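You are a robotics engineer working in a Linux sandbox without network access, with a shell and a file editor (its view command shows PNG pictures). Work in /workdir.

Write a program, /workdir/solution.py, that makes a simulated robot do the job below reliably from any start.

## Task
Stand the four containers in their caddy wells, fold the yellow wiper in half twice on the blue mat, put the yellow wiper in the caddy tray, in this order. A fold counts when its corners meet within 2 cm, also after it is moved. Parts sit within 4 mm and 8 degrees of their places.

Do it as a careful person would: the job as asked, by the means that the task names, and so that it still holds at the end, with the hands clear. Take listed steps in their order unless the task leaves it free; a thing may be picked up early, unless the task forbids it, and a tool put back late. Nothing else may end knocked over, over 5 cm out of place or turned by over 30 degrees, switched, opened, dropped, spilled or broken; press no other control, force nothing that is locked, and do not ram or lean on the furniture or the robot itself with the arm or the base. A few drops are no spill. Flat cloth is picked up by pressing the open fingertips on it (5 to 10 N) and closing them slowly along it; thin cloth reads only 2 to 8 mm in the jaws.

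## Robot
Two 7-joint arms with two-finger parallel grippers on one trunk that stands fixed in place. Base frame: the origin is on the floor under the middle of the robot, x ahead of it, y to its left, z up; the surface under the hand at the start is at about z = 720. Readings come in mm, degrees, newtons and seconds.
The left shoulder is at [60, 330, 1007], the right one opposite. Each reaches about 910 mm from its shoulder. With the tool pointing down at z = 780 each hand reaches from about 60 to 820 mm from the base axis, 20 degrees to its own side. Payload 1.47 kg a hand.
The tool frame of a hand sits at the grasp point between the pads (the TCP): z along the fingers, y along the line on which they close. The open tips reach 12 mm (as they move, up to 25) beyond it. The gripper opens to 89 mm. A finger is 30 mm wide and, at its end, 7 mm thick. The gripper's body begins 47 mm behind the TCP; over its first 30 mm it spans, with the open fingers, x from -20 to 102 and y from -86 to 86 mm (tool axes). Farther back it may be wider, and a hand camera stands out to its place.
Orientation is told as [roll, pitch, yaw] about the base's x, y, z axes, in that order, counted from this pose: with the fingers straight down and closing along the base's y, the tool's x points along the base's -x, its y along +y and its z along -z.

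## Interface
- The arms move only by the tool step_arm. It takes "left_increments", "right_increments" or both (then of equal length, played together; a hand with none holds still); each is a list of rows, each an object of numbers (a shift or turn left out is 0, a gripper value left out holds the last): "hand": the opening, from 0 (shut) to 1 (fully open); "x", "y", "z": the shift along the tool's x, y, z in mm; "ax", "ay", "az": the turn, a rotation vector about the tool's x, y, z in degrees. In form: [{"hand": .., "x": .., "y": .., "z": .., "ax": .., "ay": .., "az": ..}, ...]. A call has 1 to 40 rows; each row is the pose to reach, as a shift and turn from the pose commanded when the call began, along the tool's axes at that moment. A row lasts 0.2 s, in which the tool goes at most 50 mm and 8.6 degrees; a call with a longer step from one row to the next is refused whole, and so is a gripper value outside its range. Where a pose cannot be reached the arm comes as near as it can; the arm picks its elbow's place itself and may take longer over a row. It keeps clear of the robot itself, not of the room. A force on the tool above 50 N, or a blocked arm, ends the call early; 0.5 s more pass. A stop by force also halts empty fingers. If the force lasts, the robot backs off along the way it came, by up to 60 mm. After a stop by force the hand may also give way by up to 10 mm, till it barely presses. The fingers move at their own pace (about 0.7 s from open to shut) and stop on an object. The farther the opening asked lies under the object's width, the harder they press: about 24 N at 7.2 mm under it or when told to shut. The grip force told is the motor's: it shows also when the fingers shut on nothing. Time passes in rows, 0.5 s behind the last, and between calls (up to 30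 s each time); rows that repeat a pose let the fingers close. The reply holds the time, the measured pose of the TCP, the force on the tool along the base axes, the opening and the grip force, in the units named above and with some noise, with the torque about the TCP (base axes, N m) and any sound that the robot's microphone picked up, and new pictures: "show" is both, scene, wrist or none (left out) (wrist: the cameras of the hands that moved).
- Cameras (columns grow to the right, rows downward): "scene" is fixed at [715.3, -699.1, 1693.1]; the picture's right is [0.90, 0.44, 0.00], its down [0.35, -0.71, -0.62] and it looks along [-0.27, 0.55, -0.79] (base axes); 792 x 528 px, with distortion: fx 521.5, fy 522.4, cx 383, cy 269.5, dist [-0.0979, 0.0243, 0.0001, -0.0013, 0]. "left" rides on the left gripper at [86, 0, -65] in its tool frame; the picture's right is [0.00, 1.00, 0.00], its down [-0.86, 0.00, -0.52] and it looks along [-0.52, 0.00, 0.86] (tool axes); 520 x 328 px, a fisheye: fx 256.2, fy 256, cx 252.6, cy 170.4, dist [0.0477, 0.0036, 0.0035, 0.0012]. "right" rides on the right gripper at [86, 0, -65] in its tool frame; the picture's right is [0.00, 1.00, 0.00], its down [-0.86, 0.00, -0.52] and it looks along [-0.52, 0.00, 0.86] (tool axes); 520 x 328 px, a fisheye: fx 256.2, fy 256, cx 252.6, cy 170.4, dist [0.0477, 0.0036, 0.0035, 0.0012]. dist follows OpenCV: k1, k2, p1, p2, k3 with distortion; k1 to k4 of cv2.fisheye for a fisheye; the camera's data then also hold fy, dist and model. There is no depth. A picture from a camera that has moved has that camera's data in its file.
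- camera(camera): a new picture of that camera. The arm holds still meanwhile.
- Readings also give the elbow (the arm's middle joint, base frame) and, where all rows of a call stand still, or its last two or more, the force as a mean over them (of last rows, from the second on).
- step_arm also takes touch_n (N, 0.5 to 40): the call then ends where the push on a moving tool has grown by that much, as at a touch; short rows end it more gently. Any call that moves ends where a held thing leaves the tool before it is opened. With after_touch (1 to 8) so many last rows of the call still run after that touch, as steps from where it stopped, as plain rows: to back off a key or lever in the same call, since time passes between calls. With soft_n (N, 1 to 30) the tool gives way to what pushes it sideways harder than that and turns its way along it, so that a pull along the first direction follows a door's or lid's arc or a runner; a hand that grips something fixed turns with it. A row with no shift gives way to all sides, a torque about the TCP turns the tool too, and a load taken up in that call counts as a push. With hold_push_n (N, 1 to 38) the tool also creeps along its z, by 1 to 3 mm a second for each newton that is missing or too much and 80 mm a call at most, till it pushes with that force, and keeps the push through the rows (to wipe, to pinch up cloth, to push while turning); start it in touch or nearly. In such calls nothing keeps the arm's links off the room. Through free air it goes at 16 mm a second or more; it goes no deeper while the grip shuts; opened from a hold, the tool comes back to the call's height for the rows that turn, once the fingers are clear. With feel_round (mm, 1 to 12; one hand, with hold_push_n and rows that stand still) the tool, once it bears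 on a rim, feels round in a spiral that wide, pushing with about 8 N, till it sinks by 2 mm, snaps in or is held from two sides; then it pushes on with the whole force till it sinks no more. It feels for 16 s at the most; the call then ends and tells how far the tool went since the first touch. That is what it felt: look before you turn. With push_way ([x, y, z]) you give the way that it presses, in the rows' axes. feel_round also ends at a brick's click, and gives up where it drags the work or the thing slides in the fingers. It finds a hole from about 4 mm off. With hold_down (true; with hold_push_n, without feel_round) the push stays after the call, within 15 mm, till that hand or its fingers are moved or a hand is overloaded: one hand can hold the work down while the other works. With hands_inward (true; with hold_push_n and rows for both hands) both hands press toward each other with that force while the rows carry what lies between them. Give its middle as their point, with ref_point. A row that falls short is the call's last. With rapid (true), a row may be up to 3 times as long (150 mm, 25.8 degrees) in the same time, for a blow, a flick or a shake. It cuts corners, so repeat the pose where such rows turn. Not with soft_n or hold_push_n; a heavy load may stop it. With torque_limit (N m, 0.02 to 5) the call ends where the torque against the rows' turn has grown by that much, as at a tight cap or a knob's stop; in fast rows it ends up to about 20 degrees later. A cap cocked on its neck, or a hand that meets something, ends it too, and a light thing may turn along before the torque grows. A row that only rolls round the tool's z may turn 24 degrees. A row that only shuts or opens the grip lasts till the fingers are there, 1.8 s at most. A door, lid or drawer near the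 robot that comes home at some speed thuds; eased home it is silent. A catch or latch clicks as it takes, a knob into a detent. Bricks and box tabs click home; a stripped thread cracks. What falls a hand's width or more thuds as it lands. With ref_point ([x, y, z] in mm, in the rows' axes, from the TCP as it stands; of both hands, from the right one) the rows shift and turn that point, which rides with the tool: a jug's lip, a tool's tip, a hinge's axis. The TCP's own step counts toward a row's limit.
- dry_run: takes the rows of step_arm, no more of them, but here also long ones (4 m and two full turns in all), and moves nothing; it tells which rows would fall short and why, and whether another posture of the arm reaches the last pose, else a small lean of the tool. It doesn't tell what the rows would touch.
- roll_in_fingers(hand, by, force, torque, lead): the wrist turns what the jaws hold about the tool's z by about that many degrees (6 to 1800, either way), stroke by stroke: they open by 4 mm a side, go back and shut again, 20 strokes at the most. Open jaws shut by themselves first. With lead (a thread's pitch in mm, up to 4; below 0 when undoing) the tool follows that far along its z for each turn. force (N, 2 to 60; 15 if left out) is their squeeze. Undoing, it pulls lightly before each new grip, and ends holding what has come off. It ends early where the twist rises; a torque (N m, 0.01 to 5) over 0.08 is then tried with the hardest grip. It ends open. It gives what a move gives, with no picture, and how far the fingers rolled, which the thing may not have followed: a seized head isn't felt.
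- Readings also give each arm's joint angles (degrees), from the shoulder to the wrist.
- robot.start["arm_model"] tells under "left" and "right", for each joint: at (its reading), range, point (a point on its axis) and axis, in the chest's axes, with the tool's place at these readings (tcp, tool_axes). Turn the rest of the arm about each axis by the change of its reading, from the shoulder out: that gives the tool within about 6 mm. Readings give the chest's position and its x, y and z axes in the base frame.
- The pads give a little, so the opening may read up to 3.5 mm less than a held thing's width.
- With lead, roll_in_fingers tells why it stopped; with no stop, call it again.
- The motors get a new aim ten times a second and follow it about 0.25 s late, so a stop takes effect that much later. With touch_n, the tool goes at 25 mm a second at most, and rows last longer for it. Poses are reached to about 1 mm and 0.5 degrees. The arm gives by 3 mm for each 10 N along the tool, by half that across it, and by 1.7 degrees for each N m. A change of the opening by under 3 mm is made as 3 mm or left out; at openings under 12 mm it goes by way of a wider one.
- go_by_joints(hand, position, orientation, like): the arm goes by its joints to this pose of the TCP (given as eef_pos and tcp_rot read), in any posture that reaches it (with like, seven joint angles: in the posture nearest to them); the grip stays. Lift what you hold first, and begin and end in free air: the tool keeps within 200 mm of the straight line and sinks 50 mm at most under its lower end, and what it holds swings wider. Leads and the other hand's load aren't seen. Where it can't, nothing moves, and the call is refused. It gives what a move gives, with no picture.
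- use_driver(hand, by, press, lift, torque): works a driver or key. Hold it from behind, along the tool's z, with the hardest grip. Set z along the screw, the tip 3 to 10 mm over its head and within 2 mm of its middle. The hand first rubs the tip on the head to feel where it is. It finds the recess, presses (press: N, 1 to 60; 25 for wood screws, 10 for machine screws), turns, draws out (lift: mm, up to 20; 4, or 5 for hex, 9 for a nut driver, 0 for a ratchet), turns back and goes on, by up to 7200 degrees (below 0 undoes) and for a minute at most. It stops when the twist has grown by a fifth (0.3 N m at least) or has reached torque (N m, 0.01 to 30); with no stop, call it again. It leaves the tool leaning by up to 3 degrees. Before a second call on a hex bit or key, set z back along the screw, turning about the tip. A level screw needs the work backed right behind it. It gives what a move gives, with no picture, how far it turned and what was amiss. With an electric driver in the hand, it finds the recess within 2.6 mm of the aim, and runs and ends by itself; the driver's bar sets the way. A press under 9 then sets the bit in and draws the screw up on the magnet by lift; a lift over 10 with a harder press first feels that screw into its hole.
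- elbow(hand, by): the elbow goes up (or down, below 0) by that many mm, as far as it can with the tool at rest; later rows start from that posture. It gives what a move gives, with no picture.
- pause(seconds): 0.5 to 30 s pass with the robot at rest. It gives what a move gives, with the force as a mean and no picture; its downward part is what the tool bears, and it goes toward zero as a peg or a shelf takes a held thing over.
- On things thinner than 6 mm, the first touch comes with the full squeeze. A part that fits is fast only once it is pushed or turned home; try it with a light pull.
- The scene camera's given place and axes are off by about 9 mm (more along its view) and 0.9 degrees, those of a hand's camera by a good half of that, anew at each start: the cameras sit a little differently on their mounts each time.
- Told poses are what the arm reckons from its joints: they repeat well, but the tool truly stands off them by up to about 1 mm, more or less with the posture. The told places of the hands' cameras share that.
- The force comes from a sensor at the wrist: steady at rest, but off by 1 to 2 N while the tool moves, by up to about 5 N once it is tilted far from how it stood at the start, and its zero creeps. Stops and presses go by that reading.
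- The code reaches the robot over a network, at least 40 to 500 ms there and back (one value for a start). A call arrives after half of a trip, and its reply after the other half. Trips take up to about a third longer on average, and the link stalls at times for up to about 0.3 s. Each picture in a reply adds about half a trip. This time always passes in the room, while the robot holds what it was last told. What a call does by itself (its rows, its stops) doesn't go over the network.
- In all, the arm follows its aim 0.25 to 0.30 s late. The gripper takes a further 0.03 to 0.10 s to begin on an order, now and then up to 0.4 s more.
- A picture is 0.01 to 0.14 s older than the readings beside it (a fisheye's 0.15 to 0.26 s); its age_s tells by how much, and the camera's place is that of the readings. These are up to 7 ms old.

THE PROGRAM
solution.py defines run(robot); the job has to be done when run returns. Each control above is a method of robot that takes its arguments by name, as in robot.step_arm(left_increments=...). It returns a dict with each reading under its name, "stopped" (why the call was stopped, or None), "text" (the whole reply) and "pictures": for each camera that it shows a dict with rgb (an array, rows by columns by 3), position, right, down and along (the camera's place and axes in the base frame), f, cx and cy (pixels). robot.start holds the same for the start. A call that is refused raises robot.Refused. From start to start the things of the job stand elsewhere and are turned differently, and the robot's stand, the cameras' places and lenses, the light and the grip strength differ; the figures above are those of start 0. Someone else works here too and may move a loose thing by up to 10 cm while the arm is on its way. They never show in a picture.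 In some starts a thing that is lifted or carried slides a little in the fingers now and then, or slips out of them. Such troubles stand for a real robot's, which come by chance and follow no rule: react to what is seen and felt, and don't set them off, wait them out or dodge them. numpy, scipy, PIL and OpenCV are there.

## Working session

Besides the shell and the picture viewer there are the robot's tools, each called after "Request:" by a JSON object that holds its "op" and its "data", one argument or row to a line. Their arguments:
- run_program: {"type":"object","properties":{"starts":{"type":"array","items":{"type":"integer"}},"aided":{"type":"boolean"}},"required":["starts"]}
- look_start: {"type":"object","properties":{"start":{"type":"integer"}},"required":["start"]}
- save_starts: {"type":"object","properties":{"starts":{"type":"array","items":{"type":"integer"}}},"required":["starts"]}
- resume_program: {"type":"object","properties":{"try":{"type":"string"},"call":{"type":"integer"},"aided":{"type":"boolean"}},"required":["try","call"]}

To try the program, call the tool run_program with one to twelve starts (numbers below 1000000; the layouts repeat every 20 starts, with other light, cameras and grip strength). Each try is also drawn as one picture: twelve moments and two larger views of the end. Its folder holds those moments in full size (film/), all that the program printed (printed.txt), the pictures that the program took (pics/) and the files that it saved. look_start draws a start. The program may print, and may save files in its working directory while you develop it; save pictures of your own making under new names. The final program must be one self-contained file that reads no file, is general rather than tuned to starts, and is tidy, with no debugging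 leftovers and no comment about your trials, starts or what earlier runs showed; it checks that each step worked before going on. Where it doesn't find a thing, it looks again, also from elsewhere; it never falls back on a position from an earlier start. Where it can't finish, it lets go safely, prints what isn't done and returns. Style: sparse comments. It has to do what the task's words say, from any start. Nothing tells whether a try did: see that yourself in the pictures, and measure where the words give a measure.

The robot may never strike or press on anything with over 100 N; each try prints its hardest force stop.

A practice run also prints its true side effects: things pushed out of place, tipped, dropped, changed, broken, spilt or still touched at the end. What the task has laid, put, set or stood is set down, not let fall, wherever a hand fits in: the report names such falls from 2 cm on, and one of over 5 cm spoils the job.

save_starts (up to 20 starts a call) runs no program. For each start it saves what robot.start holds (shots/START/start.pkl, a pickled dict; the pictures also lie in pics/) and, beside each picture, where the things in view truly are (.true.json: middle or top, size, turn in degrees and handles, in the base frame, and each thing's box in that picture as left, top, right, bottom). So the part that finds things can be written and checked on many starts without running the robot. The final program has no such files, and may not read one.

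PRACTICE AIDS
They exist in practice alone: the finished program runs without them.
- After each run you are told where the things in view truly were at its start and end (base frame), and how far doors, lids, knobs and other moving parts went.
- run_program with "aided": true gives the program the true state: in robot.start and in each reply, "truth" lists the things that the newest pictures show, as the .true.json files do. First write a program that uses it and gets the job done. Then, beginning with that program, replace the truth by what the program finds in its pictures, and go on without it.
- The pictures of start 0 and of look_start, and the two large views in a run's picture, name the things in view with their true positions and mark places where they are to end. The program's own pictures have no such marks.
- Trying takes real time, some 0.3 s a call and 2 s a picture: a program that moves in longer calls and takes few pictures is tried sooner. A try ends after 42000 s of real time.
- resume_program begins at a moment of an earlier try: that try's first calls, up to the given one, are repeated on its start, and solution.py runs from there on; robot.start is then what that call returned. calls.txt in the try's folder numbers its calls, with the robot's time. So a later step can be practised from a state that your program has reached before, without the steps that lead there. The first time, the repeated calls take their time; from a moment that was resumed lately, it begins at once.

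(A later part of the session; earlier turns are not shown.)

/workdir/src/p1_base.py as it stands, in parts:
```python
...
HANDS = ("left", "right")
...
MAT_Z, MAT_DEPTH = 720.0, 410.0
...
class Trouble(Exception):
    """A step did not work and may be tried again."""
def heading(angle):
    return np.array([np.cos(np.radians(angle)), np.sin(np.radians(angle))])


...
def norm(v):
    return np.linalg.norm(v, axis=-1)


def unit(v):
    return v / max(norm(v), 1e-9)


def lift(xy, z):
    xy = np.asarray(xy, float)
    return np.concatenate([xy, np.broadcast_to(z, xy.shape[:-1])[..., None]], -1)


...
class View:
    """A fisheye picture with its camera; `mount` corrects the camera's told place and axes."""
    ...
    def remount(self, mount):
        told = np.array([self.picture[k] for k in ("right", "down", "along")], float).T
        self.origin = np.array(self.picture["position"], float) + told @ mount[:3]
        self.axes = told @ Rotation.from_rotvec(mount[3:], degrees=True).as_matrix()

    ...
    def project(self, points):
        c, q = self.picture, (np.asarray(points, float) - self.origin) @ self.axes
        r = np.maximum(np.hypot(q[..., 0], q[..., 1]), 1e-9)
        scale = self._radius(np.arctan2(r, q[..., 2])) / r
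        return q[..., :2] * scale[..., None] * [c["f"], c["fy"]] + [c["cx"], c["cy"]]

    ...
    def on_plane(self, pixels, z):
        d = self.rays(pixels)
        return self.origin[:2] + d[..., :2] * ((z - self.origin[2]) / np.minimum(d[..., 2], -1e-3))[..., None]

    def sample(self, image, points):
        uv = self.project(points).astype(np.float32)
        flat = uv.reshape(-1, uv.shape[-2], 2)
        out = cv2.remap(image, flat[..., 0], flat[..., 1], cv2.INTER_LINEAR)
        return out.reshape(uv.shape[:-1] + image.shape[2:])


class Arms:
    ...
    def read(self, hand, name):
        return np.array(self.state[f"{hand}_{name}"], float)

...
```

Request:
{"op": "run_program", "data": {
  "starts": [0,2,6,7,13,14],
  "aided": true
}}

```text
start 0: the program ran to its end; ended at 23 s after 14 calls; force stops 0; side effects: none; picture: runs/018_start0/film.png
truly, at the start (base frame, mm): rinse bottle middle [641.0, 405.0, 790.0], turned -30.0 degrees; swab canister middle [596.0, 254.0, 773.0], turned 19.0 degrees; duster can middle [476.0, 356.0, 782.0], turned 165.0 degrees; lens fluid vial middle [564.0, 187.0, 764.0], turned -22.0 degrees; yellow wiper middle [467.0, 45.0, 735.0], its own corners [[489.0, 86.0, 721.0], [565.0, 67.0, 740.0], [402.0, -49.0, 721.0], [407.0, 104.0, 721.0]], 30% lying open; blue mat top [480.0, 20.0, 720.0], turned -90.0 degrees; caddy tray top [420.0, -290.0, 724.0], turned -90.0 degrees; wipe-down caddy middle [456.0, -290.0, 737.0], turned -90.0 degrees; laser line leaflet middle [791.0, 0.0, 853.0], turned 90.0 degrees
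truly, at the end (base frame, mm): rinse bottle middle [641.0, 405.0, 790.0], turned -30.0 degrees; swab canister middle [596.0, 254.0, 773.0], turned 19.0 degrees; duster can middle [476.0, 356.0, 782.0], turned 165.0 degrees; lens fluid vial middle [564.0, 187.0, 764.0], turned -22.0 degrees; yellow wiper middle [467.0, 45.0, 735.0], its own corners [[489.0, 86.0, 721.0], [565.0, 67.0, 740.0], [402.0, -49.0, 721.0], [407.0, 104.0, 721.0]], 30% lying open; blue mat top [480.0, 20.0, 720.0], turned -90.0 degrees; caddy tray top [420.0, -290.0, 724.0], turned -90.0 degrees; wipe-down caddy middle [456.0, -290.0, 737.0], turned -90.0 degrees; laser line leaflet middle [791.0, 0.0, 853.0], turned 90.0 degrees; slide mount middle [941.0, -280.0, 756.0], turned 180.0 degrees
{'left': (array([ 380.,  330., 1040.,  180.,   -0.]), array([ -4.6, -31.2,   3.6, 133.6,   2. ,  77.7,  -1.8])), 'right': (array([ 380., -331., 1039.,  180.,   -0.]), array([-3.000e-01, -3.110e+01,  2.000e-01,  1.336e+02,  1.000e-01,
        7.770e+01, -3.000e-01]))}
None {'left': (array([-1., -0.,  1., -0., -0.]), 151, 4, array([ -3. , -28.8,   7.3, 144.4,   3.3,  45.3,   1.6])), 'right': (array([-0.,  1.,  1., -0.,  0.]), 151, -4, array([  0.9, -28.6,   3.8, 144.4,   0.5,  45.1,   4.5]))}
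None {'left': (array([-0.,  0., -0.,  0.,  0.]), 228, -99, array([  16.2,   -9.7,  -32.8,  127.7,   14.5,   66.2, -112.2])), 'right': (array([ 1., -1.,  0., -0.,  0.]), 225, 93, array([  17.2,    2. ,  -27.2,  127.5,   19.2,   55. , -111.7]))}
None {'left': (array([-0.,  0., -0., -0.,  0.]), 228, 107, array([-25. ,  -5.5,  49.2, 122.2, -14.1,  69.8, 119.6])), 'right': (array([ 0.,  0.,  0., -0.,  0.]), 231, -104, array([ 12.3,   5.6,   7.8, 122.5, -17.7,  58.5, 120.3]))}
None {'left': (array([ 0.,  0.,  0., -0.,  0.]), 76, 2, array([  1.1, -32.4,   0.9, 159.2,  -0.9,  34.2,   2.6])), 'right': (array([ 0., -0., -0.,  0.,  0.]), 115, -5, array([-1.000e-01,  3.500e+00,  3.800e+00,  1.514e+02, -1.290e+01,
        6.200e+00,  1.620e+01]))}

start 2: the program ran to its end; ended at 31 s after 14 calls; force stops 0; side effects: none; picture: runs/018_start2/film.png
truly, at the start (base frame, mm): rinse bottle middle [534.0, 233.0, 790.0], turned 167.0 degrees; swab canister middle [510.0, 351.0, 773.0], turned 172.0 degrees; duster can middle [476.0, 4.0, 782.0], turned 101.0 degrees; lens fluid vial middle [697.0, 252.0, 764.0], turned -51.0 degrees; yellow wiper middle [505.0, -146.0, 736.0], its own corners [[585.0, -83.0, 721.0], [602.0, -179.0, 734.0], [393.0, -183.0, 721.0], [498.0, -63.0, 721.0]], 31% lying open; blue mat top [530.0, -130.0, 720.0], turned -90.0 degrees; caddy tray top [470.0, -440.0, 724.0], turned -90.0 degrees; wipe-down caddy middle [506.0, -440.0, 737.0], turned -90.0 degrees; laser line leaflet middle [841.0, -150.0, 853.0], turned 90.0 degrees
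truly, at the end (base frame, mm): rinse bottle middle [534.0, 233.0, 790.0], turned 167.0 degrees; swab canister middle [510.0, 351.0, 773.0], turned 172.0 degrees; duster can middle [476.0, 4.0, 782.0], turned 101.0 degrees; lens fluid vial middle [697.0, 252.0, 764.0], turned -51.0 degrees; yellow wiper middle [505.0, -146.0, 736.0], its own corners [[585.0, -83.0, 721.0], [602.0, -179.0, 734.0], [393.0, -183.0, 721.0], [498.0, -63.0, 721.0]], 31% lying open; blue mat top [530.0, -130.0, 720.0], turned -90.0 degrees; caddy tray top [470.0, -440.0, 724.0], turned -90.0 degrees; wipe-down caddy middle [506.0, -440.0, 737.0], turned -90.0 degrees; laser line leaflet middle [841.0, -150.0, 853.0], turned 90.0 degrees
{'left': (array([ 380.,  330., 1040.,  180.,    0.]), array([ -1.9, -31.2,   1.5, 133.6,   0.8,  77.6,  -0.7])), 'right': (array([ 380., -330., 1040.,  180.,    0.]), array([ 1.000e-01, -3.130e+01,  0.000e+00,  1.337e+02, -2.000e-01,
        7.750e+01,  1.000e-01]))}
None {'left': (array([-1., -0., -0.,  0., -0.]), 191, 4, array([ -1.1, -18. ,   5. , 135.9,   0.5,  43.2,   3.8])), 'right': (array([-1., -0.,  0., -0., -0.]), 191, -4, array([  0.8, -17.9,   3.2, 135.8,  -0.2,  43.3,   4.2]))}
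None {'left': (array([ 1.,  1., -0., -0.,  0.]), 209, -98, array([   6.9,    1.3,  -23.3,  117.2,   20.3,   68.2, -115.3])), 'right': (array([0., 1., 0., 0., 0.]), 160, 110, array([  -6.4,   19.6,  -21.1,  104.7,   22.4,   65.7, -127.9]))}
None {'left': (array([-0., -0.,  0., -0.,  0.]), 188, 105, array([ -4.2,   6. ,  28.6, 111.7, -21.2,  72.8, 122.5])), 'right': (array([ 0., -0., -0.,  0.,  0.]), 216, -85, array([ 22.7,   9.9, -23. , 119.2, -14.2,  52.5,  98.8]))}
None {'left': (array([ 1., -0.,  1.,  0.,  0.]), 153, 21, array([  6.4, -14.5,  17.1, 144.2,  -5.9,  31.8,  28.4])), 'right': (array([ 0.,  1., -0.,  0.,  0.]), 177, 13, array([-13.4,  12.3,   1.6, 138.3,  18.9,  11.2, -29.8]))}

start 6: the program ran to its end; ended at 24 s after 15 calls; force stops 0; side effects: none; picture: runs/018_start6/film.png
truly, at the start (base frame, mm): rinse bottle middle [402.0, 107.0, 790.0], turned -30.0 degrees; swab canister middle [481.0, 242.0, 773.0], turned 169.0 degrees; duster can middle [234.0, 170.0, 782.0], turned 155.0 degrees; lens fluid vial middle [296.0, 182.0, 764.0], turned -133.0 degrees; yellow wiper middle [373.0, -86.0, 734.0], its own corners [[412.0, -49.0, 721.0], [462.0, -110.0, 733.0], [278.0, -150.0, 721.0], [330.0, -8.0, 721.0]], 30% lying open; blue mat top [430.0, -80.0, 720.0], turned -90.0 degrees; caddy tray top [370.0, -390.0, 724.0], turned -90.0 degrees; wipe-down caddy middle [406.0, -390.0, 737.0], turned -90.0 degrees; laser line leaflet middle [741.0, -100.0, 853.0], turned 90.0 degrees
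truly, at the end (base frame, mm): rinse bottle middle [402.0, 107.0, 790.0], turned -30.0 degrees; swab canister middle [481.0, 242.0, 773.0], turned 169.0 degrees; duster can middle [234.0, 170.0, 782.0], turned 155.0 degrees; lens fluid vial middle [296.0, 182.0, 764.0], turned -133.0 degrees; yellow wiper middle [373.0, -86.0, 734.0], its own corners [[412.0, -49.0, 721.0], [462.0, -110.0, 733.0], [278.0, -150.0, 721.0], [330.0, -8.0, 721.0]], 30% lying open; blue mat top [430.0, -80.0, 720.0], turned -90.0 degrees; caddy tray top [370.0, -390.0, 724.0], turned -90.0 degrees; wipe-down caddy middle [406.0, -390.0, 737.0], turned -90.0 degrees; laser line leaflet middle [741.0, -100.0, 853.0], turned 90.0 degrees; slide mount middle [891.0, -380.0, 756.0], turned 180.0 degrees
{'left': (array([ 380.,  330., 1040.,  180.,    0.]), array([  1.9, -31.3,  -1.5, 133.7,  -0.8,  77.4,   0.9])), 'right': (array([ 380., -330., 1040.,  180.,    0.]), array([-2.000e-01, -3.130e+01,  0.000e+00,  1.337e+02,  1.000e-01,
        7.750e+01,  0.000e+00]))}
None {'left': (array([-1.,  0., -0.,  0., -0.]), 114, 5, array([  3. , -39.9,   2.5, 151.8,  -0.3,  49.5,   5.5])), 'right': (array([-0.,  0., -1.,  0., -0.]), 114, -5, array([  1.6, -39.9,   3.8, 151.9,   1.2,  49.1,   4.2]))}
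None {'left': (array([ 1., -0., -0., -0.,  0.]), 189, -100, array([  33.7,  -26.6,  -48.8,  136.2,   -0.8,   65.9, -101.1])), 'right': (array([ 0., -0.,  1., -0., -0.]), 213, 108, array([  25.5,   -2.4,  -49.7,  130.7,   14. ,   57.8, -122.2]))}
None {'left': (array([-0., -0., -0.,  0.,  0.]), 213, 109, array([-26.3, -19.9,  50.6, 131.3,  -2.8,  68.8, 113.1])), 'right': (array([-0.,  0., -0.,  0.,  0.]), 175, -91, array([ -9.4,  -8.5,  17.2, 139. , -15.9,  52.1, 107.6]))}
None {'left': (array([ 0.,  0.,  0., -0., -0.]), 56, 20, array([ 10.9, -40.4,  12.8, 162.8,   2.1,  39.5,  20.3])), 'right': (array([ 0.,  0., -0., -0., -0.]), 69, 9, array([ 12.7,  -4.5, -20.7, 160.4,  13.2,   5.3, -21.1]))}

start 7: the program ran to its end; ended at 24 s after 16 calls; force stops 0; side effects: none; picture: runs/018_start7/film.png
truly, at the start (base frame, mm): rinse bottle middle [607.0, 231.0, 790.0], turned -11.0 degrees; swab canister middle [372.0, 426.0, 773.0], turned -63.0 degrees; duster can middle [385.0, 156.0, 782.0], turned -163.0 degrees; lens fluid vial middle [570.0, 149.0, 764.0], turned 13.0 degrees; yellow wiper middle [453.0, -56.0, 735.0], its own corners [[494.0, -26.0, 721.0], [547.0, -91.0, 743.0], [344.0, -120.0, 721.0], [435.0, 29.0, 721.0]], 31% lying open; blue mat top [480.0, -30.0, 720.0], turned -90.0 degrees; caddy tray top [420.0, -340.0, 724.0], turned -90.0 degrees; wipe-down caddy middle [456.0, -340.0, 737.0], turned -90.0 degrees
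truly, at the end (base frame, mm): rinse bottle middle [607.0, 231.0, 790.0], turned -11.0 degrees; swab canister middle [372.0, 426.0, 773.0], turned -63.0 degrees; duster can middle [385.0, 156.0, 782.0], turned -163.0 degrees; lens fluid vial middle [570.0, 149.0, 764.0], turned 13.0 degrees; yellow wiper middle [453.0, -56.0, 735.0], its own corners [[494.0, -26.0, 721.0], [547.0, -91.0, 743.0], [344.0, -120.0, 721.0], [435.0, 29.0, 721.0]], 31% lying open; blue mat top [480.0, -30.0, 720.0], turned -90.0 degrees; caddy tray top [420.0, -340.0, 724.0], turned -90.0 degrees; wipe-down caddy middle [456.0, -340.0, 737.0], turned -90.0 degrees; laser line leaflet middle [791.0, -50.0, 853.0], turned 90.0 degrees
{'left': (array([ 380.,  330., 1040.,  180.,    0.]), array([ 1.000e-01, -3.140e+01, -1.000e-01,  1.338e+02,  0.000e+00,
        7.740e+01, -2.000e-01])), 'right': (array([ 380., -330., 1040.,  180.,    0.]), array([ 0.000e+00, -3.130e+01, -2.000e-01,  1.337e+02,  1.000e-01,
        7.750e+01, -4.000e-01]))}
None {'left': (array([-1.,  0., -1.,  0., -0.]), 151, 4, array([  1. , -28.3,   3.7, 144.3,   0.2,  45.2,   4.5])), 'right': (array([-0., -1., -0., -0., -0.]), 151, -4, array([ 1.000e+00, -2.820e+01,  3.800e+00,  1.441e+02, -1.000e-01,
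        4.550e+01,  4.900e+00]))}
None {'left': (array([0., 0., 0., 0., 0.]), 228, -99, array([  22.1,  -10.2,  -38.2,  127.5,   13.3,   66.2, -111.1])), 'right': (array([ 1.,  0., -0., -0., -0.]), 238, 100, array([  14.7,    4.5,  -31.2,  124.9,   19.9,   57.2, -118.3]))}
None {'left': (array([-0., -0., -1., -0., -0.]), 228, 107, array([-19.1,  -4.8,  43.5, 122.2, -14.8,  69.9, 120. ])), 'right': (array([ 0.,  0.,  1.,  0., -0.]), 232, -97, array([  8.7,   2.8,   4.9, 126.2, -17.6,  56. , 114.1]))}
None {'left': (array([-0., -0.,  0.,  0.,  0.]), 82, 9, array([  6.2, -31.2,   5. , 158.2,  -1.8,  34.3,  12.2])), 'right': (array([ 0.,  0., -0., -0.,  0.]), 113, 1, array([ -2.5,   3. ,   1.4, 152.3,   2.4,   5.2,  -3.2]))}

start 13: the program ran to its end; ended at 23 s after 15 calls; force stops 0; side effects: none; picture: runs/018_start13/film.png
truly, at the start (base frame, mm): rinse bottle middle [541.0, 324.0, 790.0], turned 76.0 degrees; swab canister middle [665.0, 438.0, 773.0], turned 163.0 degrees; duster can middle [573.0, 107.0, 782.0], turned 47.0 degrees; lens fluid vial middle [525.0, 190.0, 764.0], turned 122.0 degrees; yellow wiper middle [642.0, -35.0, 736.0], its own corners [[656.0, 39.0, 721.0], [734.0, -16.0, 743.0], [582.0, -142.0, 721.0], [589.0, 25.0, 721.0]], 29% lying open; blue mat top [630.0, -30.0, 720.0], turned -90.0 degrees; caddy tray top [570.0, -340.0, 724.0], turned -90.0 degrees; wipe-down caddy middle [606.0, -340.0, 737.0], turned -90.0 degrees
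truly, at the end (base frame, mm): rinse bottle middle [541.0, 324.0, 790.0], turned 76.0 degrees; swab canister middle [665.0, 438.0, 773.0], turned 163.0 degrees; duster can middle [573.0, 107.0, 782.0], turned 47.0 degrees; lens fluid vial middle [525.0, 190.0, 764.0], turned 122.0 degrees; yellow wiper middle [642.0, -35.0, 736.0], its own corners [[656.0, 39.0, 721.0], [734.0, -16.0, 743.0], [582.0, -142.0, 721.0], [589.0, 25.0, 721.0]], 29% lying open; blue mat top [630.0, -30.0, 720.0], turned -90.0 degrees; caddy tray top [570.0, -340.0, 724.0], turned -90.0 degrees; wipe-down caddy middle [606.0, -340.0, 737.0], turned -90.0 degrees; laser line leaflet middle [941.0, -50.0, 853.0], turned 90.0 degrees
{'left': (array([ 380.,  330., 1040.,  180.,    0.]), array([ -2.9, -31.2,   2.3, 133.6,   1.3,  77.6,  -1.4])), 'right': (array([ 380., -330., 1040.,  180.,    0.]), array([ 2.000e-01, -3.140e+01, -1.000e-01,  1.338e+02,  0.000e+00,
        7.750e+01,  2.000e-01]))}
None {'left': (array([-1.,  0., -0.,  0.,  0.]), 202, 3, array([ -2.1,   1.1,   5.6, 116.6,  -2. ,  43.2,   4.7])), 'right': (array([-0.,  0., -1., -0., -0.]), 202, -3, array([  1.2,   1.3,   2.2, 116.3,  -1.4,  43.5,   4.5]))}
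None {'left': (array([ 0., -0.,  0.,  0.,  0.]), 121, -96, array([ -17.1,   19.6,    4.2,   93.5,   18. ,   72.4, -109.3])), 'right': (array([-0., -1.,  1.,  0.,  0.]), 103, 97, array([ -17.3,   30.3,    5.9,   88.1,   12.8,   65.5, -108. ]))}
None {'left': (array([-0.,  0., -1., -0., -0.]), 103, 102, array([ 1.94e+01,  2.30e+01,  1.00e-01,  8.84e+01, -1.84e+01,  7.59e+01,
        1.15e+02])), 'right': (array([ 0.,  1., -0., -0.,  0.]), 107, -95, array([ 32.1,  32. , -27.3,  89.8,  -0.8,  63.4,  98.6]))}
None {'left': (array([-0.,  0.,  1.,  0.,  0.]), 215, 7, array([  6.2,  -0.7,   1.1, 130.6,  -5. ,  31.3,  11.3])), 'right': (array([ 0., -0., -0.,  0.,  0.]), 216, 1, array([ -1.4,  24.5,   0.4, 119.7,  -0.4,  16.7,  -0.7]))}

start 14: the program ran to its end; ended at 21 s after 14 calls; force stops 0; side effects: none; picture: runs/018_start14/film.png
truly, at the start (base frame, mm): rinse bottle middle [330.0, 550.0, 790.0], turned 102.0 degrees; swab canister middle [303.0, 318.0, 773.0], turned -148.0 degrees; duster can middle [529.0, 470.0, 782.0], turned -180.0 degrees; lens fluid vial middle [405.0, 590.0, 764.0], turned -7.0 degrees; yellow wiper middle [399.0, 60.0, 734.0], its own corners [[440.0, 83.0, 721.0], [490.0, 24.0, 740.0], [284.0, 4.0, 721.0], [403.0, 140.0, 721.0]], 29% lying open; blue mat top [430.0, 70.0, 720.0], turned -90.0 degrees; caddy tray top [370.0, -240.0, 724.0], turned -90.0 degrees; laser line leaflet middle [741.0, 50.0, 853.0], turned 90.0 degrees; wipe-down caddy middle [406.0, -240.0, 737.0], turned -90.0 degrees
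truly, at the end (base frame, mm): rinse bottle middle [330.0, 550.0, 790.0], turned 102.0 degrees; swab canister middle [303.0, 318.0, 773.0], turned -148.0 degrees; duster can middle [529.0, 470.0, 782.0], turned -180.0 degrees; lens fluid vial middle [405.0, 590.0, 764.0], turned -7.0 degrees; yellow wiper middle [399.0, 60.0, 734.0], its own corners [[440.0, 83.0, 721.0], [490.0, 24.0, 740.0], [284.0, 4.0, 721.0], [403.0, 140.0, 721.0]], 29% lying open; blue mat top [430.0, 70.0, 720.0], turned -90.0 degrees; caddy tray top [370.0, -240.0, 724.0], turned -90.0 degrees; wipe-down caddy middle [406.0, -240.0, 737.0], turned -90.0 degrees; laser line leaflet middle [741.0, 50.0, 853.0], turned 90.0 degrees
{'left': (array([ 380.,  330., 1040.,  180.,   -0.]), array([-10.4, -31.4,   8.3, 133.4,   4.2,  77.9,  -4.3])), 'right': (array([ 380., -330., 1041.,  180.,    0.]), array([  7.7, -31.5,  -6.1, 133.5,  -3.2,  77.8,   3.2]))}
None {'left': (array([-0.,  0.,  0., -0., -0.]), 114, 5, array([ -7.3, -40.7,  11.3, 151.6,   9. ,  49.8,  -2.1])), 'right': (array([-0.,  0., -1., -0., -0.]), 114, -5, array([  8.1, -39.7,  -1.8, 151.7,  -4.4,  49.4,   8.9]))}
None {'left': (array([-0., -0., -1., -0.,  0.]), 189, -100, array([  17.1,  -21.3,  -34.3,  136.7,    7.4,   66. , -108.3])), 'right': (array([ 0., -1., -0.,  0.,  0.]), 171, 87, array([ 41.1, -12.1, -43.9, 140. ,   8.8,  49.7, -98.1]))}
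None {'left': (array([ 1.,  0., -0.,  0.,  0.]), 213, 109, array([-43. , -30. ,  63.5, 130.7,   8.9,  69.6, 102.3])), 'right': (array([ 0.,  1.,  0., -0., -0.]), 226, -112, array([ 10.1,   1.1,  18.1, 127.6, -15.6,  59.6, 127.3]))}
None {'left': (array([-0., -0., -0.,  0., -0.]), 39, -7, array([ -7.5, -45.6,  -1.5, 166.6,   2.9,  40.4, -10.5])), 'right': (array([ 0., -1.,  0., -0.,  0.]), 76, -13, array([  5.8,  -3.1,   4. , 158.3, -28.3,   6.8,  37.7]))}
```

```bash
ls /workdir/runs
```

```text
002_start0
003_start5
004_start5
005_start5
006_start5
007_start5
008_start5
009_start5
010_start5
011_start5
012_start7
013_start5
014_start5
015_start5
016_start5
017_start5
018_start0
018_start13
018_start14
018_start2
018_start6
018_start7
```

```bash
cd /workdir; python3 - <<'E'
import pickle,cv2,numpy as np
rows=[]
for s in (6,13,14):
    o=pickle.load(open(f'runs/018_start{s}/survey.pkl','rb'))
    for h in ('left','right'):
        rows.append(np.hstack([cv2.resize(p['rgb'][...,::-1],(364,230),interpolation=cv2.INTER_AREA) for hh,p,t in o if hh==h]))
cv2.imwrite('dev/m.png',np.vstack(rows))
E
```

```text
(no output)
```

View /workdir/dev/m.png

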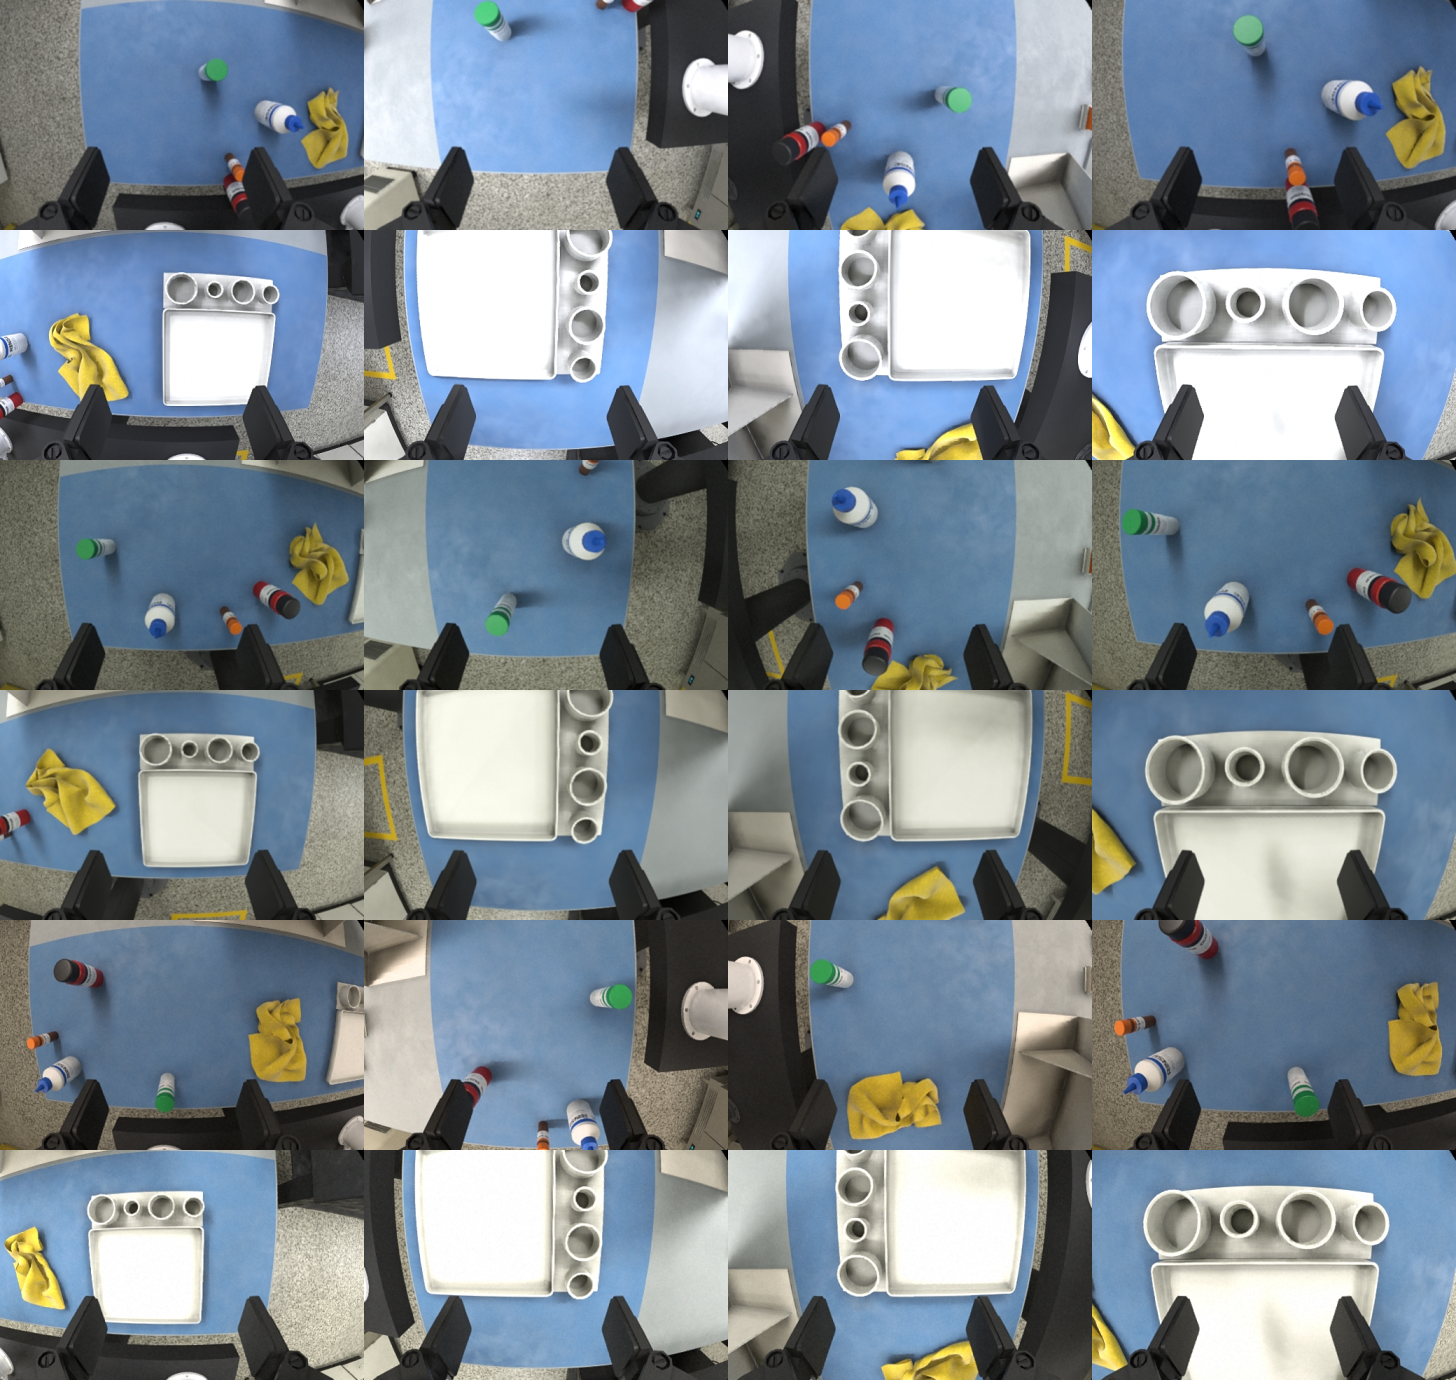

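```bash
cd /workdir; cat > src/p2_vision.py <<'E'


def plane_grid(centre, half, step):
    """Points of a top view whose rows run along x and whose columns run along y."""
    hx, hy = np.broadcast_to(half, 2)
    xs, ys = np.arange(-hx, hx + 1e-6, step), np.arange(-hy, hy + 1e-6, step)
    return np.stack(np.meshgrid(xs, ys, indexing="ij"), -1) + centre


def peak_offsets(profiles, offsets):
    """Place and height of each profile's peak, between the samples."""
    best = np.clip(profiles.argmax(1), 1, len(offsets) - 2)
    a, b, c = (profiles[np.arange(len(best)), best + k] for k in (-1, 0, 1))
    shift = np.clip((a - c) / np.minimum(2 * (a - 2 * b + c), -1e-9), -1, 1)
    return offsets[best] + shift * (offsets[1] - offsets[0]), b


def blueness(view):
    r, b = view.rgb[..., 0], view.rgb[..., 2]
    return cv2.GaussianBlur((b - r) / (b + r + 20), (0, 0), 1.0)


def mat_colour(view):
    blue = blueness(view) > 0.17
    if blue.sum() < 2000:
        raise Trouble("the mat is not in view")
    return np.median(view.rgb[blue], axis=0)


def mat_edge_pixels(view, middle, turn, search):
    """Pixels on the mat's near and far edge, each with the sign of its side."""
    colour = mat_colour(view)
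    chroma = cv2.GaussianBlur((view.rgb[..., 2] - view.rgb[..., 0]) / (colour[2] - colour[0]), (0, 0), 0.8)
    offsets = np.arange(-search, search + 0.1, 0.5)
    pixels, sides = [], []
    for side in (-1, 1):
        out = side * heading(turn)
        line = [middle, 0] + out * MAT_DEPTH / 2 + np.arange(-800, 800, 8)[:, None] * heading(turn + 90)
        uv = view.project(lift(line, MAT_Z))
        line = line[np.all((uv > 14) & (uv < np.array(chroma.shape[::-1]) - 14), 1)
                    & (norm(line - view.origin[:2]) < 1.5 * (view.origin[2] - MAT_Z) + 60)]
        if not len(line):
            continue
        across = lift(line[:, None] + offsets[:, None] * out, MAT_Z)
        where, _ = peak_offsets(-ndimage.gaussian_filter1d(view.sample(chroma, across), 3, order=1), offsets)
        edge = line + where[:, None] * out
        inner, outer = (view.sample(chroma, lift(edge + d * out, MAT_Z)) for d in (-7, 7))
        good = (inner > 0.55) & (np.abs(outer) < 0.4 * inner) & (np.abs(where) < search - 1)
        pixels.append(view.project(lift(edge[good], MAT_Z)))
        sides.append(np.full(good.sum(), side))
    return (np.concatenate(pixels), np.concatenate(sides)) if pixels else (np.zeros((0, 2)), np.zeros(0))


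def find_mat(views):
    """The x of the mat's middle, roughly."""
    grid = plane_grid([550, 0], (450, 600), 3.0)
    steps = 0
    for view in views:
        blue = view.sample(np.where(blueness(view) > 0.15, 2, 1).astype(np.float32), lift(grid, MAT_Z))
        steps = steps + ((blue[4:] - blue[:-4]) * (blue[4:] * blue[:-4] > 0.9)).sum(1)
    span = int(round(MAT_DEPTH / 3))
    score = ndimage.gaussian_filter1d(steps[:-span] - steps[span:], 2)
    return grid[score.argmax() + 2, 0, 0] + MAT_DEPTH / 2


def calibrate(views, middle):
    """Fit both camera mounts and the mat's place so that its edges are straight and agree in all views."""
    guess = np.r_[np.zeros(12), middle, 0.0]
    spread = np.tile([4.0, 4.0, 5.0, 0.5, 0.5, 0.5], 2)
    mount = {"left": slice(0, 6), "right": slice(6, 12)}
    for search in (22, 9, 5):
        seen = [(v, h, *mat_edge_pixels(v, guess[12], guess[13], search)) for h in HANDS for v in views[h]]

        def errors(p):
            parts = [p[:12] / spread]
            for view, hand, pixels, sides in seen:
                view.remount(p[mount[hand]])
                points = view.on_plane(pixels, MAT_Z)
                weight = 250 / norm(lift(points, MAT_Z) - view.origin)
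                parts.append(((points - [p[12], 0]) @ heading(p[13]) - sides * MAT_DEPTH / 2) * weight)
            return np.concatenate(parts)

        guess = least_squares(errors, guess, loss="soft_l1", f_scale=0.7).x
        left_over = errors(guess)[12:]
    if len(left_over) < 150 or np.median(np.abs(left_over)) > 1.2:
        raise Trouble("the mat's edges are not clear")
    return {h: guess[mount[h]] for h in HANDS}, guess[12]
E
cat > dev/t1.py <<'E'
import pickle,sys,time
exec(open('/workdir/src/p1_base.py').read()); exec(open('/workdir/src/p2_vision.py').read())
np.set_printoptions(precision=2,suppress=True,linewidth=160)
def load(s,run='018'):
    o=pickle.load(open(f'/workdir/runs/{run}_start{s}/survey.pkl','rb'))
    V={h:[View(p) for hh,p,t in o if hh==h] for h in HANDS}
    T={x['name']:x for hh,p,t in o for x in t}
    return V,T
if __name__=='__main__':
  ims=[]
  for s in (0,2,6,7,13,14):
    V,T=load(s); t=time.time()
    m=find_mat([V['left'][0],V['right'][0]])
    M,mid=calibrate({h:V[h][:3] for h in HANDS},m)
    print(s,m,round(mid,2),T['blue mat']['top'][0],M['left'],M['right'],round(time.time()-t,1))
    c=np.array(T['caddy tray']['top'][:2])
    row=[]
    for v in V['right'][1:]:
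        v.remount(M['right'])
        row.append(v.sample(v.rgb,lift(plane_grid(c+[130,0],(45,125),.5),754))[::-1,::-1,::-1])
    ims.append(np.hstack(row))
  cv2.imwrite('/workdir/dev/m.png',np.vstack(ims[1:5]))
E
python3 dev/t1.py
```

```text
0 485.0 480.33 480.0 [ 1.65  1.68 -1.05 -1.11 -0.03 -0.18] [ 1.79 -3.79  1.63 -0.42 -0.19  0.38] 0.3
2 527.0 529.04 530.0 [-0.45  2.33 -5.25 -0.42 -0.37 -0.41] [-1.83 -1.33  1.95  0.34 -0.01  0.09] 0.3
6 437.0 430.02 430.0 [ 2.32  7.47  3.6   0.17 -0.33 -0.07] [-0.77  2.02  4.33 -0.24  0.48 -0.63] 0.3
7 485.0 479.66 480.0 [-3.05  5.43  2.4  -0.38 -0.35 -0.26] [-2.22  0.52 -2.19 -0.37 -0.13  0.98] 0.3
13 629.0 629.74 630.0 [ 4.75 -3.43  5.6   0.05  0.17 -0.15] [-0.15 -1.46  6.06 -0.42 -0.14  0.18] 0.3
14 431.0 429.36 430.0 [ 5.3  -1.4  -0.55  0.23 -0.38  0.4 ] [ 3.43  7.1   2.85 -0.06  0.27  0.12] 0.3[ WARN:0@2.462] global loadsave.cpp:1063 imwrite_ Unsupported depth image for selected encoder is fallbacked to CV_8U.
```

View /workdir/dev/m.png

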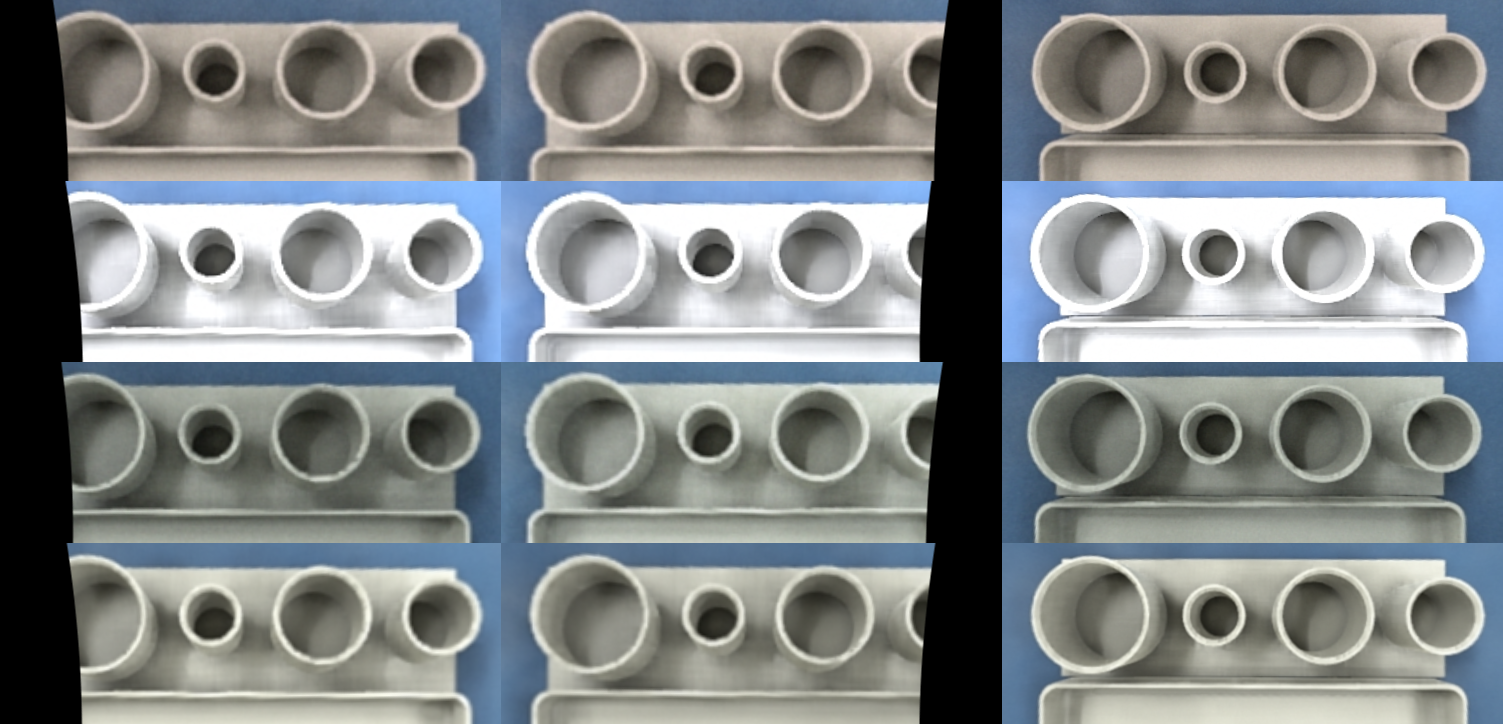

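```bash
cd /workdir; cat > dev/t2.py <<'E'
exec(open('/workdir/dev/t1.py').read().split("if __name__")[0])
def model(g):
    # g: wx, wz, y0..3, r0..3, tz, hx, hy
    P=[];N=[];K=[]
    for i in range(4):
        d=heading(np.arange(0,360,9)).T
        P.append(lift([g[0],g[2+i]]+d*g[6+i],g[1]));N.append(d);K+= [i]*len(d)
    for s in(-1,1):
        t=np.linspace(-.85,.85,25)
        P.append(lift(np.c_[t*0+s*g[11],t*g[12]],g[10]));N.append(np.c_[t*0+s,t*0]);K+=[4]*25
        P.append(lift(np.c_[t*g[11],t*0+s*g[12]],g[10]));N.append(np.c_[t*0,t*0+s]);K+=[4]*25
    return np.concatenate(P),np.concatenate(N),np.array(K)
g=np.array([139,754,-96,-37,19,81,17.5,23,14,28,744,96,110.])
D=[]
for s in (0,2,6,7,13,14):
    V,T=load(s); M,mid=calibrate({h:V[h][:3] for h in HANDS},find_mat([V['left'][0],V['right'][0]]))
    for v in V['right']: v.remount(M['right'])
    D.append((V['right'],np.array(T['caddy tray']['top'][:2]),M['right']))
off=np.arange(-6,6.01,.25)
for it in range(3):
    P,N,K=model(g); obs=[]
    for Vs,c,m in D:
        for v in Vs:
            gr=np.log(v.rgb.mean(2)+5)
            pr=v.sample(gr,(P+np.r_[c,0])[:,None]+off[:,None]*lift(N,0)[:,None])
            w,hgt=peak_offsets(-ndimage.gaussian_filter1d(pr,5,order=2)[:,8:-8],off[8:-8])
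            ok=(hgt>.0012)&(pr.min(1)>3.5)&(abs(w)<3.5)
            obs.append((v,c,ok,v.project(P+np.r_[c,0]+w[:,None]*lift(N,0))))
    def err(g):
        P,N,K=model(g)
        return np.concatenate([(((v.on_plane(uv,P[:,2])-c-P[:,:2])*N).sum(1))[ok] for v,c,ok,uv in obs])
    g=least_squares(err,g,loss='soft_l1',f_scale=.5).x
    e=err(g); print(g,len(e),np.median(abs(e)))
P,N,K=model(g)
for v,c,ok,uv in obs:
    e=((v.on_plane(uv,P[:,2])-c-P[:,:2])*N).sum(1); k=ok&(K<4)
    print(k.sum(),(ok&(K==4)).sum(),least_squares(lambda d:e[k]-N[k]@d,[0,0],loss='soft_l1',f_scale=.5).x,end=' | ' if (obs.index((v,c,ok,uv))+1)%4 else '\n') if False else None
    print(least_squares(lambda d:e[k]-N[k]@d,[0,0],loss='soft_l1',f_scale=.5).x,end=' ')
    if v is [x for x in D if v in x[0]][0][0][-1]: print()
E
python3 dev/t2.py
```

```text
[139.53 754.17 -95.8  -35.89  19.95  81.72  17.96  22.84  13.69  28.11 749.31  95.12 109.87] 4275 0.512009157565199
[139.54 754.17 -95.79 -35.89  19.97  81.74  17.97  22.86  13.72  28.12 749.69  95.06 111.22] 4755 0.5339043150593688
[139.54 754.17 -95.79 -35.89  19.97  81.74  17.97  22.86  13.72  28.12 749.34  95.25 111.65] 4792 0.5345302047274566
[ 0.74 -0.28] [ 1.1  -0.73] [0.17 0.59] [-0.07 -0.52] 
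[ 0.63 -0.11] [ 0.62 -1.67] [0.39 0.37] [-0.32 -1.2 ] 
[0.37 0.76] [-0.08 -0.18] [-0.08  0.84] [-0.91 -0.27] 
[0.38 1.4 ] [0.09 0.69] [0.48 1.52] [0.1  1.07] 
[-0.49 -0.04] [-0.52  0.  ] [-0.27 -0.9 ] [-0.48 -0.57] 
[-0.17  0.01] [-0.5   0.04] [-0.41 -0.22] [-0.08 -0.34] 
```

```bash
cd /workdir; sed -i 's/28,744,96,110.\]/28,742,101.5,115.5]/' dev/t2.py; python3 dev/t2.py | head -3; cat > dev/t3.py <<'E'
exec(open('/workdir/dev/t1.py').read().split("if __name__")[0])
# side views of the containers, on a plane through the axis
tiles=[]
for name in ('rinse bottle','duster can','swab canister','lens fluid vial'):
    best=[]
    for s in (0,2,6,7,13,14):
        V,T=load(s); M,mid=calibrate({h:V[h][:3] for h in HANDS},find_mat([V['left'][0],V['right'][0]]))
        c=np.array(T[name]['centre'][:2]); r=T[name]['size'][0]/2
        for v in V['left']:
            v.remount(M['left']); d=v.origin[:2]-c
            uv=v.project([[*c,720],[*c,860]])
            if (uv>15).all() and (uv[:,0]<505).all() and (uv[:,1]<215).all(): best.append((norm(d),v,c,r))
    best.sort(key=lambda x:-x[0])
    for _,v,c,r in best[:3]:
        u=unit(v.origin[:2]-c); w=np.array([-u[1],u[0]])
        a=np.arange(-32,32,.5); z=np.arange(875,715,-.4)
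        xy=c+a[:,None]*w+np.sqrt(np.maximum(r*r-a*a,0))[:,None]*u*0
        P=np.concatenate([np.broadcast_to(xy,(len(z),)+xy.shape),np.broadcast_to(z[:,None,None],(len(z),len(a),1))],-1)
        P[...,:2]+=u*np.sqrt(np.maximum(r*r-a*a,0))[None,:,None]
        im=np.ascontiguousarray(v.sample(v.rgb,P)[...,::-1].astype(np.uint8))
        for k in range(0,150,10): cv2.line(im,(0,int((155-k)/.4)),(10 if k%50 else 20,int((155-k)/.4)),(0,255,255),1)
        tiles.append(im)
cv2.imwrite('/workdir/dev/m.png',np.hstack(tiles))
E
python3 dev/t3.py
```

```text
[139.53 754.17 -95.8  -35.89  19.95  81.72  17.96  22.84  13.69  28.11 741.33 101.36 115.7 ] 5217 0.4681154535896326
[139.54 754.17 -95.79 -35.89  19.97  81.74  17.97  22.86  13.72  28.12 741.33 101.36 115.69] 5230 0.46523219910434144
[139.54 754.17 -95.79 -35.89  19.97  81.74  17.97  22.86  13.72  28.12 741.33 101.36 115.69] 5232 0.4658052694319017
```

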